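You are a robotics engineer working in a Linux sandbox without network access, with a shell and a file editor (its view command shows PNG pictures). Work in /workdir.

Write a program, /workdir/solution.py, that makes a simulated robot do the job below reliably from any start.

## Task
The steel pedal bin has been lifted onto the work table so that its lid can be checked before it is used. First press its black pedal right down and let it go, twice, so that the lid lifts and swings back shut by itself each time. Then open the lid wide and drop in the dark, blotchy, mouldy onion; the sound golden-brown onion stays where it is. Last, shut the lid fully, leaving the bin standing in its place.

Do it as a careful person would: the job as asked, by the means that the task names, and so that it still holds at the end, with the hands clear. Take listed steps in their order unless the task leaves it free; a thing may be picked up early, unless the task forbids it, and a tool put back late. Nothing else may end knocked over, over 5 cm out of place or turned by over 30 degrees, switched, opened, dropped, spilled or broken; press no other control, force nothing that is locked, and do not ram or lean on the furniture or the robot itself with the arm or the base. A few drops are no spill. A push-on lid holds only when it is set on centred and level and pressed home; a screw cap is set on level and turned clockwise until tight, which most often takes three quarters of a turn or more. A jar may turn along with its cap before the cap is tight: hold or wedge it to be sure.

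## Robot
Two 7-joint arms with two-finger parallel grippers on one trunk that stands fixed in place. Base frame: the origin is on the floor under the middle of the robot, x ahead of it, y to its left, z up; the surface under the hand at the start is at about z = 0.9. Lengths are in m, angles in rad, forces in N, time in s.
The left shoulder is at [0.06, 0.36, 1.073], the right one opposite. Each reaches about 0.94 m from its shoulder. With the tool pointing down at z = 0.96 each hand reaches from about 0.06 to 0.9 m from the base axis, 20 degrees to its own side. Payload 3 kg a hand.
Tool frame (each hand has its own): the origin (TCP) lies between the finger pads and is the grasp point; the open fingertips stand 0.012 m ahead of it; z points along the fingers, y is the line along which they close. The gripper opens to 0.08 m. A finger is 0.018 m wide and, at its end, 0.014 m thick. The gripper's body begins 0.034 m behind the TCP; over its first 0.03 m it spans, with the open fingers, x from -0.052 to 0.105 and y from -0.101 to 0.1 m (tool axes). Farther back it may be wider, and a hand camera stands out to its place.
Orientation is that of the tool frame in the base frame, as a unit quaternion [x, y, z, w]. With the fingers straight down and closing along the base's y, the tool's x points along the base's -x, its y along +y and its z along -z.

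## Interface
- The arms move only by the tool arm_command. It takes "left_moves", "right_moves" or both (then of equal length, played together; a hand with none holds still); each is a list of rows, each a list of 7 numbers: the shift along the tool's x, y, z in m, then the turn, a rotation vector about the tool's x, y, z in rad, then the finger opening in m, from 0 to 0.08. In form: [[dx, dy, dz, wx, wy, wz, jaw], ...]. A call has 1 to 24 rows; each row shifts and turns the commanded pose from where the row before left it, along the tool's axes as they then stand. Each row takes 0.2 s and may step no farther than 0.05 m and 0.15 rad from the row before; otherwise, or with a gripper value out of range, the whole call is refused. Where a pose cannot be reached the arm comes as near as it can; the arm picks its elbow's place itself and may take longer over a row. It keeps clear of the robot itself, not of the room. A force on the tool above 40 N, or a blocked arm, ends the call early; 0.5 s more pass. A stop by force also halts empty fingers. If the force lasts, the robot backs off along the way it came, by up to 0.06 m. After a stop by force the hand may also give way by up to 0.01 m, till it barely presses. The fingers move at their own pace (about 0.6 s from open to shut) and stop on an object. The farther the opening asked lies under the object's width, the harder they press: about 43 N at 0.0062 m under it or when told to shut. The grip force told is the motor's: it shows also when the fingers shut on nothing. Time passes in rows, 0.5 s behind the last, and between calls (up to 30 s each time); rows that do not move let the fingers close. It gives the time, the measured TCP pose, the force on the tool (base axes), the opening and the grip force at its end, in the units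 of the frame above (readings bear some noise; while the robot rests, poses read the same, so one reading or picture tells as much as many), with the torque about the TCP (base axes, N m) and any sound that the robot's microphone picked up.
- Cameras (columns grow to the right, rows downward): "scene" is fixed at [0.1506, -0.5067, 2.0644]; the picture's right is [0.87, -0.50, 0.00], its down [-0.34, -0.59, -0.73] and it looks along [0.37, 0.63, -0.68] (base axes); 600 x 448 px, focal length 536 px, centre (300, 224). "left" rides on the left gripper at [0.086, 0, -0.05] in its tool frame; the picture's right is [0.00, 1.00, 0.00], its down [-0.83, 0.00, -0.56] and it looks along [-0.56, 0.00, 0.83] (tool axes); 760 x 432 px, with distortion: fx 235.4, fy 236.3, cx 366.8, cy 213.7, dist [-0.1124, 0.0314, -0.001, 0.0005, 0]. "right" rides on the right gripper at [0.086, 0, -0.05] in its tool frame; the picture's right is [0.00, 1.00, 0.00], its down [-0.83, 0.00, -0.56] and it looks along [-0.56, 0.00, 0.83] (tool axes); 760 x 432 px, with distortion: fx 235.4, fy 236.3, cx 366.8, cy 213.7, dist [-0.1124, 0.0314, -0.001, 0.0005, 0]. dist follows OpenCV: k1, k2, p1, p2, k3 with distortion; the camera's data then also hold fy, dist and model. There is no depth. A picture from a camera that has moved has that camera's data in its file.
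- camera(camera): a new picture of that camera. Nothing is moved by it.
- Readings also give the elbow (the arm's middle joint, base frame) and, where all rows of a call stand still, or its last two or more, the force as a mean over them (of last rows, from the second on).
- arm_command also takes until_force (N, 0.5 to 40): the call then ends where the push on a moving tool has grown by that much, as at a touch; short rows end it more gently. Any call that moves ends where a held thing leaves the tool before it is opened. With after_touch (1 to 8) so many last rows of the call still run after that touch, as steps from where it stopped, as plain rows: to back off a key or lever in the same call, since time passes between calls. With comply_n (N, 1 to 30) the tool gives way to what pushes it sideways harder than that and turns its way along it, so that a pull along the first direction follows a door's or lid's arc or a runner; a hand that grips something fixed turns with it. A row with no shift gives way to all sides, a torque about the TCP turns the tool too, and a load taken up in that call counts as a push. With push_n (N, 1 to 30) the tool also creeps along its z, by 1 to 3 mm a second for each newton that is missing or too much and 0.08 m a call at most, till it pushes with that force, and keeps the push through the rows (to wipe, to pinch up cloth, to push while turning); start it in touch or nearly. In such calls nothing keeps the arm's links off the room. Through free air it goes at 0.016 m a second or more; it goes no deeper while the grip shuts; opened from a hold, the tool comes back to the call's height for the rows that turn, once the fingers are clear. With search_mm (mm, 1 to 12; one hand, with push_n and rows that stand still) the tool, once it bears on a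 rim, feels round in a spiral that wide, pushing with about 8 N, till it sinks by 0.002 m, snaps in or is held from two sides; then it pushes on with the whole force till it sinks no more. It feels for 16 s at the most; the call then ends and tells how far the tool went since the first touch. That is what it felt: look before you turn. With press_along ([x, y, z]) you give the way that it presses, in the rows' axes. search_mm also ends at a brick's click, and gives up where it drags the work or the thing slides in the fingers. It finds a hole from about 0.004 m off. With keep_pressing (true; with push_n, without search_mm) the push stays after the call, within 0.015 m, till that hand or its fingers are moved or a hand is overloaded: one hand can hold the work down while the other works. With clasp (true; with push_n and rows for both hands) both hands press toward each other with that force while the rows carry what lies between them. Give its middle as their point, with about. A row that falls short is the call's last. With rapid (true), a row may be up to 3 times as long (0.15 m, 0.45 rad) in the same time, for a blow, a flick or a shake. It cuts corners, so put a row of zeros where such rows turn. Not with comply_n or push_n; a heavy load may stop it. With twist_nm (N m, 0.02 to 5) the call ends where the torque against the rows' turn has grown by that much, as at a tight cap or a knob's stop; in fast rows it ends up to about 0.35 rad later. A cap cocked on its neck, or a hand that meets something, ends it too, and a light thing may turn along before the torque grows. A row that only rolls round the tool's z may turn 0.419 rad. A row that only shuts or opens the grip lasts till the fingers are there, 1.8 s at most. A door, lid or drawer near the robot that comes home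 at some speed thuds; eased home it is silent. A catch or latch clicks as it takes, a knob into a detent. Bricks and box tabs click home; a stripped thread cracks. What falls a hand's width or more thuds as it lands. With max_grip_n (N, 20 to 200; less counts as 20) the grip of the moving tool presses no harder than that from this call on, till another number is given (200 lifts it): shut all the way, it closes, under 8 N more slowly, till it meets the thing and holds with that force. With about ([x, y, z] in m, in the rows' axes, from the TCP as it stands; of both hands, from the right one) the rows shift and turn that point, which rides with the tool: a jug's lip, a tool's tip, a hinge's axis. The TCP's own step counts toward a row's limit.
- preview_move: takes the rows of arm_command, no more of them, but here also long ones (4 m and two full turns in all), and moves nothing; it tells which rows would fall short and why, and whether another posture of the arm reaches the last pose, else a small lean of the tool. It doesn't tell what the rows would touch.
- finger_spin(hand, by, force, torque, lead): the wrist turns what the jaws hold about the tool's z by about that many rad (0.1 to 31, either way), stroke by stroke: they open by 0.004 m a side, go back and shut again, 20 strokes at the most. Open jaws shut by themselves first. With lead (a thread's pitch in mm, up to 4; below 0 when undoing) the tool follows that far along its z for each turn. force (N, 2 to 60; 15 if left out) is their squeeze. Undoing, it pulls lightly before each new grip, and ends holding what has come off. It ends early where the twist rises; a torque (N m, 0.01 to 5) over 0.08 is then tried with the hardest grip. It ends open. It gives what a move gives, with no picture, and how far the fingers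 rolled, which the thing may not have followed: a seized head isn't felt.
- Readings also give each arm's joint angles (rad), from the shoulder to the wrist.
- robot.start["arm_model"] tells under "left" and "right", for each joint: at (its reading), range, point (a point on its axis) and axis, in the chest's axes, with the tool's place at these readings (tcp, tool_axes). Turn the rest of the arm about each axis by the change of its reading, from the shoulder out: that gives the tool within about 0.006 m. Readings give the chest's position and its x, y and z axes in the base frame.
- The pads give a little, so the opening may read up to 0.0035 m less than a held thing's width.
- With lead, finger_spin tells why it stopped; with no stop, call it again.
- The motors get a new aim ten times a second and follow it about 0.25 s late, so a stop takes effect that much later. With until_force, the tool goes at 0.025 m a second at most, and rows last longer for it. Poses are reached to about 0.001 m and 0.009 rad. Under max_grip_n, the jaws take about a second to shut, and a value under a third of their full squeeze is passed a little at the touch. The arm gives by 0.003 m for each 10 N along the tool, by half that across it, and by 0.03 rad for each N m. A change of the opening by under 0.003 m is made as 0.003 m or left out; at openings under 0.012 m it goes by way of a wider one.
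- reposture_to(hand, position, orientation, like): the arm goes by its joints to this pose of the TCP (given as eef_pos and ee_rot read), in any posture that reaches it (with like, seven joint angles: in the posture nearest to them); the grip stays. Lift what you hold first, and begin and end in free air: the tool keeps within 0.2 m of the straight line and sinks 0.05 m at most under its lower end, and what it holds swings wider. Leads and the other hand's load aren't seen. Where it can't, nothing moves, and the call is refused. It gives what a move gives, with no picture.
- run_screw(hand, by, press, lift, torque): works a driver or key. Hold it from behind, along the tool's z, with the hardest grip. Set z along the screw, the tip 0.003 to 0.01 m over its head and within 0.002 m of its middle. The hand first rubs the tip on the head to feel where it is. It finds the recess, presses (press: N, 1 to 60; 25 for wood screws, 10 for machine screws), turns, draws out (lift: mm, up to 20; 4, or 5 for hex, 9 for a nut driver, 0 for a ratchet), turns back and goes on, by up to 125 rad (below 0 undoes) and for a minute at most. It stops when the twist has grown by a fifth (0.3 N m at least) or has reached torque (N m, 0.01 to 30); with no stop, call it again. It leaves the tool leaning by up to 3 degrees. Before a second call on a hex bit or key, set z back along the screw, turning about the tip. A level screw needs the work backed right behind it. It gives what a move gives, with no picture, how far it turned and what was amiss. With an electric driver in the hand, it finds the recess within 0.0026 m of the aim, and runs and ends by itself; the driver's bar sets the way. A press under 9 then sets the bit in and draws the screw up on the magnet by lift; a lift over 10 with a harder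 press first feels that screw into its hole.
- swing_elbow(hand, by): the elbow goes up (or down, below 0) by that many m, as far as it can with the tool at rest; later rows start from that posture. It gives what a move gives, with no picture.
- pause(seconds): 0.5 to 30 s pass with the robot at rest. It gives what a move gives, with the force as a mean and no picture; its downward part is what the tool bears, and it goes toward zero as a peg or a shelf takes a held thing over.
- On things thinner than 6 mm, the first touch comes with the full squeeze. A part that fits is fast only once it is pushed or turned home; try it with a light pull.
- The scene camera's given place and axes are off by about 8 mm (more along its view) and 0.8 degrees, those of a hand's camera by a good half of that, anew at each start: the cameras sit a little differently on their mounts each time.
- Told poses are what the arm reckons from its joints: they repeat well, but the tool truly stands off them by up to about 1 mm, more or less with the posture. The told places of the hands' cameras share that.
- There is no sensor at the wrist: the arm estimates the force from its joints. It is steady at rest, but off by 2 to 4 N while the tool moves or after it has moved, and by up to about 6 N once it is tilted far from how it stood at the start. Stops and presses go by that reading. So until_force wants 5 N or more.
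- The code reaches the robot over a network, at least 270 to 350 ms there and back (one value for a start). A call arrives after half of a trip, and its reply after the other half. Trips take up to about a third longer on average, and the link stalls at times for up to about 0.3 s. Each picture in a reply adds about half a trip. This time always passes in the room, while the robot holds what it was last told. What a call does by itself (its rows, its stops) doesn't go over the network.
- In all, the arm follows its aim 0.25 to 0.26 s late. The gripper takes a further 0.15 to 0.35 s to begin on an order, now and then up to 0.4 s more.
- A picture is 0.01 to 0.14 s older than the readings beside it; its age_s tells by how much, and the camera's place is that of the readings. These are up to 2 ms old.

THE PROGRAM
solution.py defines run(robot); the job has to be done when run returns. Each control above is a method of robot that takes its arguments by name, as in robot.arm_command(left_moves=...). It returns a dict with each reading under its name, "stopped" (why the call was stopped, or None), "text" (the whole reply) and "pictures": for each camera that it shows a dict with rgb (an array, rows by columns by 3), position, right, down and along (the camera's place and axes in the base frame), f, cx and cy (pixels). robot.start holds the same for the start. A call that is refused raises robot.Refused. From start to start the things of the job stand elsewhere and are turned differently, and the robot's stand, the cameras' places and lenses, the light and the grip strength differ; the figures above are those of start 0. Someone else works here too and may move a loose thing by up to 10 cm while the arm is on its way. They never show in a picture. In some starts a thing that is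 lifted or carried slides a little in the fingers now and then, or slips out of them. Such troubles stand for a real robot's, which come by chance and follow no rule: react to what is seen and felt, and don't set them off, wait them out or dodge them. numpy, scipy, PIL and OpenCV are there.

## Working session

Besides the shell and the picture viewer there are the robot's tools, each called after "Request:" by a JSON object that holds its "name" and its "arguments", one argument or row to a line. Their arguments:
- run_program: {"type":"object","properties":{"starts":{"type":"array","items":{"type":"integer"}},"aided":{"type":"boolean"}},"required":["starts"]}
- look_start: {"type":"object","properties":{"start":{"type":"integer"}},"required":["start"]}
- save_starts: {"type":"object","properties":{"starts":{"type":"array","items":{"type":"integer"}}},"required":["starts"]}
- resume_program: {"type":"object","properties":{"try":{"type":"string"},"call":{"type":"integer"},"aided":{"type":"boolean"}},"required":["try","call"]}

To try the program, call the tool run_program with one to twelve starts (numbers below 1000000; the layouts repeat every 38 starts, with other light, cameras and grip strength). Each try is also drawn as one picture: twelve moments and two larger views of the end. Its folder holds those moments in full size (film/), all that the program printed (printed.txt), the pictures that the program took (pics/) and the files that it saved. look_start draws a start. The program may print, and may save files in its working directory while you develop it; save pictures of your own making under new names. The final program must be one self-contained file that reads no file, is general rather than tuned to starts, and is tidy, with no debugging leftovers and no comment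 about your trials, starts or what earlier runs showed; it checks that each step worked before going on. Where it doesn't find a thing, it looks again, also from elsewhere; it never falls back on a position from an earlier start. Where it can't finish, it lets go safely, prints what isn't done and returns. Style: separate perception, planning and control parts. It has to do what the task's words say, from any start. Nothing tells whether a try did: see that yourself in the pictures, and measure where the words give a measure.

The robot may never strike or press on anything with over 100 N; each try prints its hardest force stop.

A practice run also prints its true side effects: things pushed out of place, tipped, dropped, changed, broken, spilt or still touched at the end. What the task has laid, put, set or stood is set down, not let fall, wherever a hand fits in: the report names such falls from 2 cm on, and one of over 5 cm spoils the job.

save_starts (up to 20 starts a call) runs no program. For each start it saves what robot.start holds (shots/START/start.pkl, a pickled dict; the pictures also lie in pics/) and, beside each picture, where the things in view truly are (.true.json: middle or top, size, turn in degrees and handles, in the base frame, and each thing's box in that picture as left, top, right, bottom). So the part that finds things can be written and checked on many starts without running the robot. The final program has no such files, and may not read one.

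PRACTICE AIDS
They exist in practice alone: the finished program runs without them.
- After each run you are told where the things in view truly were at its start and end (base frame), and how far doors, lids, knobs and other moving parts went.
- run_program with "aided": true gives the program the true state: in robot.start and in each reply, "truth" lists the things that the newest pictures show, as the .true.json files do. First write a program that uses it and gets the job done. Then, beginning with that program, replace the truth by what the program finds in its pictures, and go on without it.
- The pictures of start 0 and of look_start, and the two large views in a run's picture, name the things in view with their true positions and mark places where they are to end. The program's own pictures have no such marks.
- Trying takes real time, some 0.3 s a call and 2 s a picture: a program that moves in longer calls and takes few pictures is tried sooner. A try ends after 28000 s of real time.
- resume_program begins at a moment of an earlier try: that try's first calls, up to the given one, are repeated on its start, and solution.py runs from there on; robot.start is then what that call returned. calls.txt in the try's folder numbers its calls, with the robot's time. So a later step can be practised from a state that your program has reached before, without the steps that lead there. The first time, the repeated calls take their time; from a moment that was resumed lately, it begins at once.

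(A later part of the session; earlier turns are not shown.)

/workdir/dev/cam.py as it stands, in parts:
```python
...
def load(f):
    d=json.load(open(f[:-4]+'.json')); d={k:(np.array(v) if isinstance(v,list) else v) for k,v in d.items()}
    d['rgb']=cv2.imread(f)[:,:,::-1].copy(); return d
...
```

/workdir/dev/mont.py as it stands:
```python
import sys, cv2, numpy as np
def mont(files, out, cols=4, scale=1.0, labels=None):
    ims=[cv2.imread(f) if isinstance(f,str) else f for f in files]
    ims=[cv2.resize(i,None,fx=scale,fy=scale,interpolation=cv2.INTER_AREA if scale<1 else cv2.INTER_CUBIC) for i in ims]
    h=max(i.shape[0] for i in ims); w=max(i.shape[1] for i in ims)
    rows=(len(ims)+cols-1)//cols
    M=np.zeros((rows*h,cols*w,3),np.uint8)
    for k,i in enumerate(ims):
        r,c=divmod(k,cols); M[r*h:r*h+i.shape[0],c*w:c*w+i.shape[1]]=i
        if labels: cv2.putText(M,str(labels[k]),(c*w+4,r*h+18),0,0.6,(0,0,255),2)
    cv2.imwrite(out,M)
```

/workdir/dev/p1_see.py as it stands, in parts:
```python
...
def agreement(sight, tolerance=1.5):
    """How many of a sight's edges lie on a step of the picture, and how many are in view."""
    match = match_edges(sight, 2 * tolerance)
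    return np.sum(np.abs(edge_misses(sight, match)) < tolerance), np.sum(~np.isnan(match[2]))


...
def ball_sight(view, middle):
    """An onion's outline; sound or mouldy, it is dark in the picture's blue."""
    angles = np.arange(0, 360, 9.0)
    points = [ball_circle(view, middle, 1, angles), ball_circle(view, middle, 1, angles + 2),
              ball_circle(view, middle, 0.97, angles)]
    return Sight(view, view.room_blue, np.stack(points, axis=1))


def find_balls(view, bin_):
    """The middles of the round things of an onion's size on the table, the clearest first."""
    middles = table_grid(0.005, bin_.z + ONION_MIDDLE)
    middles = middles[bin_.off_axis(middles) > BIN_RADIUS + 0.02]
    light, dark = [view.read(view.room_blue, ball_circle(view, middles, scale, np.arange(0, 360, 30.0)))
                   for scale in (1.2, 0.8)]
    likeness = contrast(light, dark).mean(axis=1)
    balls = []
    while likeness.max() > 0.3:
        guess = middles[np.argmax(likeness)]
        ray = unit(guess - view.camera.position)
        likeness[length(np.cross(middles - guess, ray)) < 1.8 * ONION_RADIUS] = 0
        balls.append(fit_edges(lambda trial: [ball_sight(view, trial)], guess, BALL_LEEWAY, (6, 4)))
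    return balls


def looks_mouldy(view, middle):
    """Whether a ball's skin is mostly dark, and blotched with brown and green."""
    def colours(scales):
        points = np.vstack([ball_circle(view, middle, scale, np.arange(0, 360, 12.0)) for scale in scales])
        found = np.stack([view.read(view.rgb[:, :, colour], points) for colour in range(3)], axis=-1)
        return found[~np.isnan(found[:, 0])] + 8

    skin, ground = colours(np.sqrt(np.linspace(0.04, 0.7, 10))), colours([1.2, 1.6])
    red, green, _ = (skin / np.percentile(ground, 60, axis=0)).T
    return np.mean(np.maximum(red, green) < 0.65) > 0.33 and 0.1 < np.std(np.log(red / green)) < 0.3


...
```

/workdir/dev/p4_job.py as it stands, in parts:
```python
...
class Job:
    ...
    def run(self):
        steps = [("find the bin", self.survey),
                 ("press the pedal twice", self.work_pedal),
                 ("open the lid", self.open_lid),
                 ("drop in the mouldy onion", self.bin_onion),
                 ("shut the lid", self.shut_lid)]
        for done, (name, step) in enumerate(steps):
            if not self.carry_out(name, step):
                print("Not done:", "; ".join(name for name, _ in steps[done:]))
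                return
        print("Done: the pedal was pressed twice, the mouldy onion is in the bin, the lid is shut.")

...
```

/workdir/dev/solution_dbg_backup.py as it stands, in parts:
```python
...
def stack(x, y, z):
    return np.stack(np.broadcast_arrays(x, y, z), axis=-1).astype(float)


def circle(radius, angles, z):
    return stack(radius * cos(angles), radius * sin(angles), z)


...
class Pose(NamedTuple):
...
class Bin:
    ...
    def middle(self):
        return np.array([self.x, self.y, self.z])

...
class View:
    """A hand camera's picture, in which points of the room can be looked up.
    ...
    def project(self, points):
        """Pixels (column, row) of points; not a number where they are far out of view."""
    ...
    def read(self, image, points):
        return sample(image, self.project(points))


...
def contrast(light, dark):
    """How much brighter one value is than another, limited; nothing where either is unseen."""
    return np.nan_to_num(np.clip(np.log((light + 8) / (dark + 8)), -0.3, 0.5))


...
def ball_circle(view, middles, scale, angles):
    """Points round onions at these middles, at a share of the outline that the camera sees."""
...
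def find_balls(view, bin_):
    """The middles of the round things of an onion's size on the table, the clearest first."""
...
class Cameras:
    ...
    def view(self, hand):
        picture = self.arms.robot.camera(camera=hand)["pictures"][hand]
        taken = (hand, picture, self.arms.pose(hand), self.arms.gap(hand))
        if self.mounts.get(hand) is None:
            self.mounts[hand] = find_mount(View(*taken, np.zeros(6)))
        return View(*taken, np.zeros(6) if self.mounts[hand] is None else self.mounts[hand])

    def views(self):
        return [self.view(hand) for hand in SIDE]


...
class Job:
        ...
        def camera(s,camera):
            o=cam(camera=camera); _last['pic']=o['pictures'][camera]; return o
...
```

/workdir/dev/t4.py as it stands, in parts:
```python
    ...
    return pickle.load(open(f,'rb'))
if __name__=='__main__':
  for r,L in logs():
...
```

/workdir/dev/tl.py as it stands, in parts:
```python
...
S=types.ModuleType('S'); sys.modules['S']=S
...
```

View /workdir/runs/016_start118/film.png

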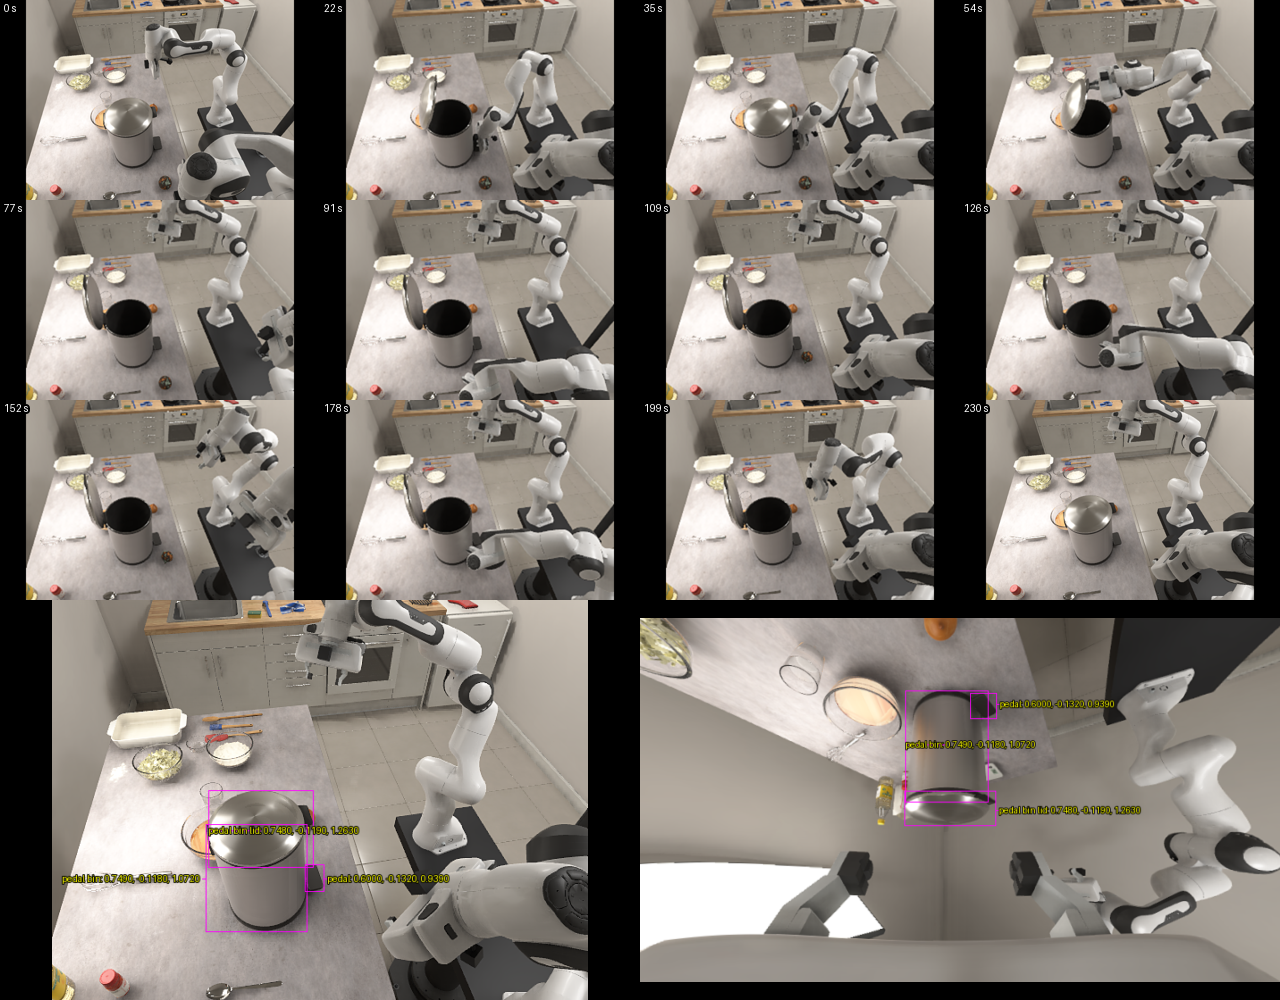

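```bash
cd /workdir; cat dev/tl.py; python3 - <<'EOF'
import pickle
for s in (114,118):
    L=pickle.load(open(f'runs/016_start{s}/views.pkl','rb'))
    print(s,[(i,l['tag'][:8],l['hand'][0],int(l['time'])) for i,l in enumerate(L) if l['time']>85])
EOF
```

```text
import pickle,glob,sys,numpy as np,cv2
sys.path.insert(0,'/workdir/dev')
from mont import mont
np.set_printoptions(precision=4,suppress=True,linewidth=200)
import types
S=types.ModuleType('S'); sys.modules['S']=S
exec(''.join(open('/workdir/dev/'+f).read() for f in ['p0_head.py','p1_see.py','p2_plan.py']),S.__dict__)
def mkview(l,shift=np.zeros(6)):
    r=l['reading']; h=l['cam']
    tool=S.Pose(np.array(r[h+'_eef_pos']),S.Rotation.from_quat(r[h+'_ee_rot']).as_matrix())
    return S.View(h,l["pic"],tool,r[h+'_finger_gap'],shift)
def logs():
    for f in sorted(glob.glob('/workdir/runs/*/log.pkl')):
        L=pickle.load(open(f,'rb'))
        if isinstance(L,list) and L and 'tag' in L[0] and L[0].get('truth'): yield f.split('/')[-2],L
def shots():
    for k in range(20):
        s=pickle.load(open(f'/workdir/shots/{k}/start.pkl','rb'))
        for h in('left','right'): yield k,dict(cam=h,pic=s['pictures'][h],reading=s,tag='start')
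def T(l,n): return [x for x in l['truth'] if x['name']==n][0]
def truebin(l):
    c=T(l,'pedal bin'); return S.Bin(c['centre'][0],c['centre'][1],0.9,c['yaw']+90)
def draw(view,edges,z=3,box=None,im=None):
    im=cv2.resize((255*(view.rgb[:,:,::-1]/255)**0.7).astype(np.uint8),None,fx=z,fy=z,interpolation=cv2.INTER_CUBIC) if im is None else im
    P=view.project(edges[:,0] if edges.ndim==3 else edges)
    for p in P:
        if np.isfinite(p).all(): cv2.circle(im,(int((p[0]+.5)*z),int((p[1]+.5)*z)),1,(0,0,255),-1)
    return im if box is None else im[box[1]*z:box[3]*z,box[0]*z:box[2]*z]
114 [(19, 'check_bi', 'r', 88), (20, 'survey', 'l', 107), (21, 'survey', 'r', 107), (22, 'bin_onio', 'r', 112), (23, 'sight_on', 'l', 117), (24, 'survey', 'l', 130), (25, 'survey', 'r', 130), (26, 'bin_onio', 'r', 134), (27, 'sight_on', 'l', 140), (28, 'survey', 'l', 154), (29, 'survey', 'r', 154), (30, 'bin_onio', 'r', 159), (31, 'sight_on', 'l', 164), (32, 'survey', 'l', 177), (33, 'survey', 'r', 177), (34, 'bin_onio', 'r', 182), (35, 'sight_on', 'l', 187)]
118 [(18, 'sight_on', 'l', 86), (19, 'check_bi', 'r', 94), (20, 'survey', 'l', 112), (21, 'survey', 'r', 112), (22, 'survey', 'l', 116), (23, 'survey', 'r', 116), (24, 'bin_onio', 'r', 121), (25, 'sight_on', 'l', 126), (26, 'survey', 'l', 141), (27, 'survey', 'r', 141), (28, 'survey', 'l', 146), (29, 'survey', 'r', 146), (30, 'survey', 'l', 151), (31, 'survey', 'r', 151), (32, 'search_o', 'l', 157), (33, 'search_o', 'r', 157), (34, 'bin_onio', 'r', 160), (35, 'sight_on', 'l', 166), (36, 'sight_on', 'l', 169), (37, 'sight_on', 'l', 171), (38, 'check_bi', 'r', 178), (39, 'survey', 'l', 194), (40, 'survey', 'r', 194), (41, 'face_bin', 'l', 198), (42, 'face_bin', 'r', 198), (43, 'check_bi', 'l', 204), (44, 'shut_lid', 'l', 229), (45, 'shut_lid',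 'r', 229)]
```

```bash
cd /workdir; cat dev/mont.py; cat >> dev/tl.py <<'EOF'
def vload(run):
    L=pickle.load(open(f'/workdir/runs/{run}/views.pkl','rb'))
    return L
def vview(l): return S.View(l['hand'],l['pic'],S.Pose(*l['tool']),l['gap'],l['mount'])
def crop(v,p,size=120,rad=0.09):
    c=v.project(np.array(p)); 
    if not np.isfinite(c).all(): return np.zeros((size,size,3),np.uint8)
    r=rad/np.linalg.norm(p-v.camera.position)*v.focal[0]; s=size/2/r
    M=np.array([[s,0,size/2-s*c[0]],[0,s,size/2-s*c[1]]])
    return cv2.warpAffine((255*(v.rgb[:,:,::-1]/255)**0.8).astype(np.uint8),M,(size,size),flags=cv2.INTER_CUBIC)
def stats(view,middle):
    def colours(scales):
        points = np.vstack([S.ball_circle(view, middle, scale, np.arange(0, 360, 12.0)) for scale in scales])
        found = np.stack([view.read(view.rgb[:, :, colour], points) for colour in range(3)], axis=-1)
        return found[~np.isnan(found[:, 0])] + 8
    skin, ground = colours(np.sqrt(np.linspace(0.04, 0.7, 10))), colours([1.2, 1.6])
    if len(skin)==0 or len(ground)==0: return None
    red, green, blue = (skin / np.percentile(ground, 60, axis=0)).T
    light, dark = [view.read(view.room_blue, S.ball_circle(view, middle, scale, np.arange(0, 360, 30.0))) for scale in (1.2, 0.8)]
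    return np.array([S.contrast(light,dark).mean(),np.mean(np.maximum(red, green) < 0.65), np.std(np.log(red / green)), np.median(np.log(red/green))])
EOF
cat > dev/t8.py <<'EOF'
from tl import *
rows=[]
for run,b,on,idx in [('016_start114',S.Bin(.6,.05,.9,0),[.55,.34,.93],[20,21,23,27,31,35]),('016_start118',S.Bin(.75,-.1,.9,0),[.556,-.001,.93],[20,21,22,23,25,28,29,30,31,32,33,35])]:
    L=vload(run); on=np.array(on)
    for i in idx:
        v=vview(L[i]); balls=S.find_balls(v,b)
        near=[x for x in balls if np.linalg.norm(x-on)<0.04]
        print(run,i,L[i]['hand'],len(balls),near, stats(v,near[0] if near else on))
        rows.append(crop(v,on,200))
cv2.imwrite('/workdir/dev/c.png',np.vstack([np.hstack(rows[k:k+6]) for k in range(0,18,6)]))
EOF
cd dev; python3 t8.py
```

```text
import sys, cv2, numpy as np
def mont(files, out, cols=4, scale=1.0, labels=None):
    ims=[cv2.imread(f) if isinstance(f,str) else f for f in files]
    ims=[cv2.resize(i,None,fx=scale,fy=scale,interpolation=cv2.INTER_AREA if scale<1 else cv2.INTER_CUBIC) for i in ims]
    h=max(i.shape[0] for i in ims); w=max(i.shape[1] for i in ims)
    rows=(len(ims)+cols-1)//cols
    M=np.zeros((rows*h,cols*w,3),np.uint8)
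    for k,i in enumerate(ims):
        r,c=divmod(k,cols); M[r*h:r*h+i.shape[0],c*w:c*w+i.shape[1]]=i
        if labels: cv2.putText(M,str(labels[k]),(c*w+4,r*h+18),0,0.6,(0,0,255),2)
    cv2.imwrite(out,M)
016_start114 20 left 2 [array([0.5501, 0.3387, 0.93  ])] [0.4233 0.45   0.1558 0.056 ]
016_start114 21 right 3 [array([0.5491, 0.34  , 0.93  ])] [0.3362 0.4633 0.1357 0.0662]
016_start114 23 left 1 [array([0.547 , 0.3419, 0.93  ])] [0.4097 0.2833 0.1947 0.0041]
016_start114 27 left 1 [array([0.5461, 0.3424, 0.93  ])] [ 0.3637  0.3233  0.1887 -0.0348]
016_start114 31 left 1 [array([0.5471, 0.3429, 0.93  ])] [ 0.4417  0.29    0.1946 -0.0033]
016_start114 35 left 2 [array([0.5466, 0.3425, 0.93  ])] [ 0.428   0.33    0.1919 -0.0019]
016_start118 20 left 3 [array([0.5589, 0.0001, 0.93  ])] [0.3482 0.2567 0.1245 0.2278]
016_start118 21 right 1 [] [0.23   0.2    0.1564 0.1549]
016_start118 22 left 2 [array([0.5592, 0.0008, 0.93  ])] [0.3667 0.3333 0.1251 0.2237]
016_start118 23 right 1 [] [0.2458 0.2433 0.151  0.1507]
016_start118 25 left 3 [array([ 0.5547, -0.0022,  0.93  ])] [0.3922 0.45   0.1651 0.2062]
016_start118 28 left 2 [array([ 0.5592, -0.0008,  0.93  ])] [0.4367 0.33   0.1262 0.2222]
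016_start118 29 right 3 [array([ 0.5583, -0.0008,  0.93  ])] [0.2742 0.2367 0.1521 0.1582]
016_start118 30 left 1 [array([ 0.56  , -0.0029,  0.93  ])] [0.3949 0.28   0.1469 0.2423]
016_start118 31 right 2 [array([ 0.5597, -0.0007,  0.93  ])] [0.2917 0.2767 0.167  0.2038]
016_start118 32 left 4 [array([ 0.5585, -0.0025,  0.93  ])] [0.4163 0.4067 0.1493 0.2382]
016_start118 33 right 3 [array([0.5602, 0.0019, 0.93  ])] [0.4005 0.51   0.1487 0.0801]
016_start118 35 left 4 [array([ 0.5559, -0.0016,  0.9299])] [0.3997 0.4533 0.1662 0.1996]
```

View /workdir/dev/c.png

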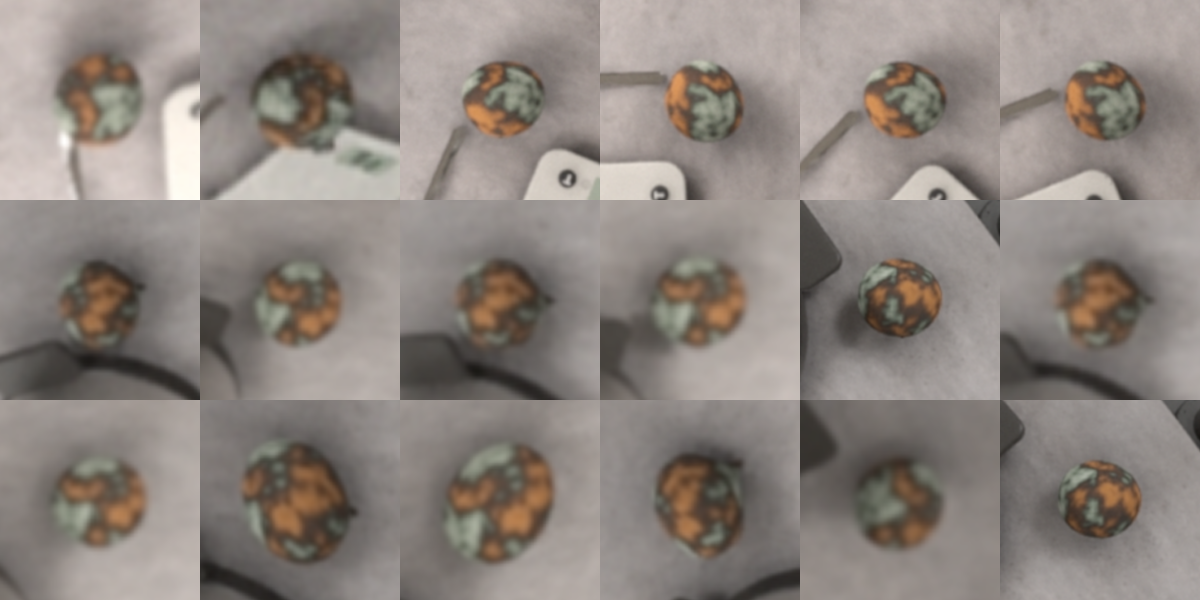

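```bash
cd /workdir/dev; nproc; cat > t9.py <<'EOF'
from tl import *
import re,os
from multiprocessing import Pool
def work(d):
    run=d.split('/')[-1]; L=vload(run); txt=open(d+'/dbg.txt').read()
    m=re.search(r'find_bin \[([^\]]*)\]',txt); b=np.array(m.group(1).split(),float)
    b=S.Bin(round(b[0]*20)/20,round(b[1]*20)/20,0.9,0)
    ons=[np.array(x.split(),float) for x in re.findall(r'find_onion \[([^\]]*)\]',txt)]
    out=[]
    for i,l in enumerate(L):
        if l['tag'] in('sees','work_pedal','open_lid','shut_lid') and i%3: continue
        v=vview(l)
        old=S.contrast
        for ball in find_balls_low(v,b):
            lab='other'
            if min(np.linalg.norm(ball-o) for o in ons)<0.025: lab='mouldy'
            elif np.linalg.norm(ball[:2]-b.middle[:2]-[-0.17,-0.3])<0.03: lab='sound'
            def colours(scales):
                points = np.vstack([S.ball_circle(v, ball, scale, np.arange(0, 360, 12.0)) for scale in scales])
                return np.stack([v.read(v.rgb[:, :, c], points) for c in range(3)], axis=-1)
            out.append(dict(run=run,i=i,tag=l['tag'],lab=lab,ball=ball,dist=np.linalg.norm(ball-v.camera.position),st=stats(v,ball),skin=colours(np.sqrt(np.linspace(0.04, 0.7, 10))),ground=colours([1.2,1.6]),crop=crop(v,ball,80,0.07),agree=S.agreement(S.ball_sight(v,ball))))
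    return out
src=open('p1_see.py').read(); a=src.index('def find_balls'); e=src.index('def looks_mouldy')
exec(src[a:e].replace('find_balls','find_balls_low').replace('> 0.3','> 0.22'),S.__dict__); find_balls_low=S.find_balls_low
if __name__=='__main__':
    ds=sorted(d for d in glob.glob('/workdir/runs/01[236]_*') if os.path.exists(d+'/views.pkl'))
    with Pool(4) as p: R=sum(p.map(work,ds),[])
    pickle.dump(R,open('cands.pkl','wb'))
    from collections import Counter; print(Counter(r['lab'] for r in R))
EOF
time OMP_NUM_THREADS=1 python3 t9.py 2>&1 | tail
```

```text
2
Counter({'other': 3184, 'mouldy': 457, 'sound': 390})
real	1m59.117s
user	3m38.265s
sys	0m12.989s
```

```bash
cd /workdir/dev; cat > t10.py <<'EOF'
from tl import *
import matplotlib; matplotlib.use('Agg'); import matplotlib.pyplot as plt
R=[r for r in pickle.load(open('cands.pkl','rb')) if r['st'] is not None]
def feat(r):
    skin=r['skin'][~np.isnan(r['skin'][:,0])]+8; g=r['ground'][~np.isnan(r['ground'][:,0])]+8
    red,green,blue=(skin/np.percentile(g,60,axis=0)).T
    h=np.log(red/green)
    return dict(like=r['st'][0],dark=np.mean(np.maximum(red,green)<0.65),std=h.std(),lo=np.percentile(h,15),hi=np.percentile(h,85),
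      val=np.median(np.maximum(red,green)),yel=np.percentile(np.log(green/blue),10),yelm=np.median(np.log(green/blue)),agree=r['agree'][0]/40,redstd=np.log(red).std(),dist=r['dist'])
F=[feat(r) for r in R]
if __name__=='__main__':
  pairs=[('dark','std'),('lo','hi'),('val','like'),('yel','yelm'),('agree','like'),('redstd','std')]
  fig,ax=plt.subplots(2,3,figsize=(16,10))
  for a,(x,y) in zip(ax.flat,pairs):
    for lab,c in [('other','k'),('sound','orange'),('mouldy','g')]:
        P=np.array([[f[x],f[y]] for f,r in zip(F,R) if r['lab']==lab and f['like']>0.25]); a.plot(*P.T,'.',c=c,ms=3)
    a.set_xlabel(x); a.set_ylabel(y)
  plt.tight_layout(); plt.savefig('c.png',dpi=80)
EOF
python3 t10.py 2>&1 | tail -3
```

```text
    import matplotlib; matplotlib.use('Agg'); import matplotlib.pyplot as plt
    ^^^^^^^^^^^^^^^^^
ModuleNotFoundError: No module named 'matplotlib'
```

View /workdir/dev/c.png

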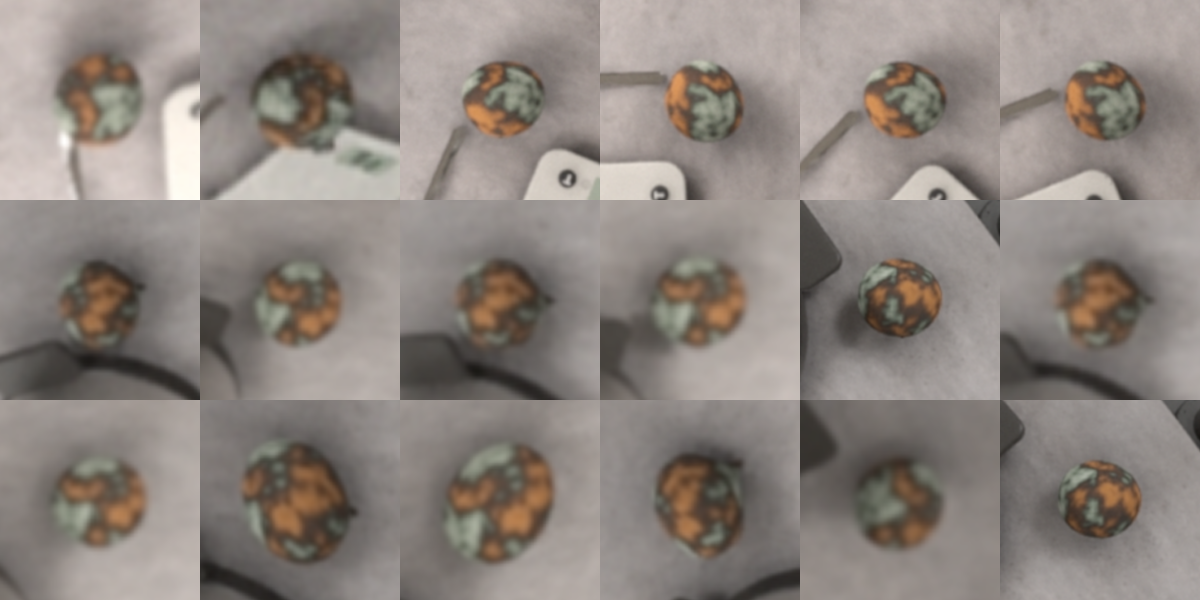

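```bash
cd /workdir/dev; python3 - <<'EOF'
s=open('t10.py').read()
s=s.replace("import matplotlib; matplotlib.use('Agg'); import matplotlib.pyplot as plt\n","")
s=s[:s.index("if __name__")]+'''
def scatter(x,y,sel):
    im=np.full((440,480,3),255,np.uint8)
    A=np.array([[f[x],f[y]] for f,r in zip(F,R) if sel(f,r)]); lo,hi=np.percentile(A,0.1,axis=0),np.percentile(A,99.9,axis=0)
    to=lambda p:(int(45+420*(p[0]-lo[0])/(hi[0]-lo[0])),int(400-385*(p[1]-lo[1])/(hi[1]-lo[1])))
    for t in np.linspace(0,1,6):
        p=lo+t*(hi-lo); cv2.putText(im,'%.2f'%p[0],(to(p)[0]-15,418),0,0.4,(0,0,0)); cv2.putText(im,'%.2f'%p[1],(0,to(p)[1]+4),0,0.4,(0,0,0))
        cv2.line(im,(to(p)[0],15),(to(p)[0],400),(225,225,225)); cv2.line(im,(45,to(p)[1]),(465,to(p)[1]),(225,225,225))
    for lab,c in [('other',(0,0,0)),('sound',(0,140,255)),('mouldy',(0,170,0))]:
        for f,r in zip(F,R):
            if r['lab']==lab and sel(f,r): cv2.circle(im,to((f[x],f[y])),2,c,-1)
    cv2.putText(im,f'x {x}  y {y}',(150,436),0,0.5,(255,0,0)); return im
if __name__=='__main__':
  pairs=[('dark','std'),('lo','hi'),('val','like'),('yel','yelm'),('agree','like'),('redstd','std')]
  mont([scatter(x,y,lambda f,r:f['like']>0.25) for x,y in pairs],'c.png',3)
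'''
open('t10.py','w').write(s)
EOF
python3 t10.py 2>&1 | tail -3
```

```text
(no output)
```

View /workdir/dev/c.png

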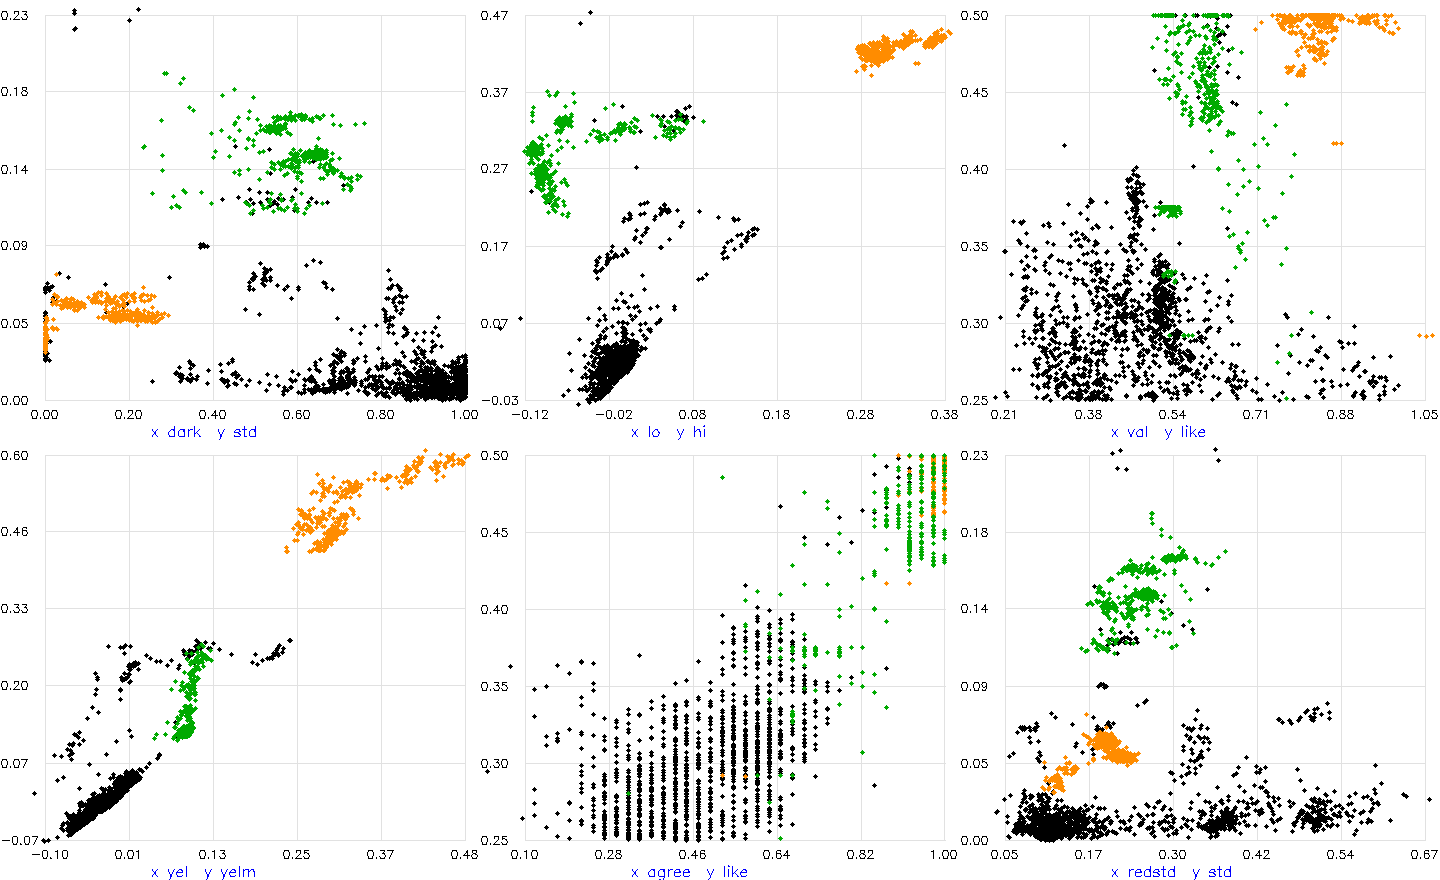

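```bash
cd /workdir/dev; cat > t11.py <<'EOF'
from t10 import *
sel=[(f,r) for f,r in zip(F,R) if r['lab']=='other' and f['std']>0.07 and f['like']>0.22]
sel.sort(key=lambda t:-t[0]['std'])
print(len(sel))
ims=[]
for f,r in sel[:96]:
    im=cv2.resize(r['crop'],(110,110)); cv2.putText(im,'%.2f %.2f'%(f['std'],f['like']),(0,10),0,0.4,(0,0,255)); cv2.putText(im,'%s %.2f'%(r['tag'][:7],f['yel']),(0,106),0,0.4,(0,0,255)); ims.append(im)
mont(ims,'c.png',12)
M=[f for f,r in zip(F,R) if r['lab']=='mouldy']
for k in M[0]: print(k,np.percentile([f[k] for f in M],[0,1,50,99,100]))
EOF
python3 t11.py
```

```text
130
like [0.2167 0.2776 0.4424 0.5    0.5   ]
dark [0.16   0.2767 0.6033 0.7344 0.76  ]
std [0.1128 0.1148 0.1472 0.1834 0.1947]
lo [-0.1233 -0.118  -0.0979  0.0622  0.0889]
hi [0.2071 0.2145 0.2871 0.3581 0.3676]
val [0.5046 0.5151 0.5894 0.7804 0.8208]
yel [0.0479 0.0738 0.0956 0.1196 0.1279]
yelm [0.1038 0.1102 0.1226 0.2579 0.2696]
agree [0.325 0.575 0.9   1.    1.   ]
redstd [0.1597 0.1735 0.2506 0.3369 0.3733]
dist [0.1351 0.1377 0.5681 0.9302 0.9364]
```

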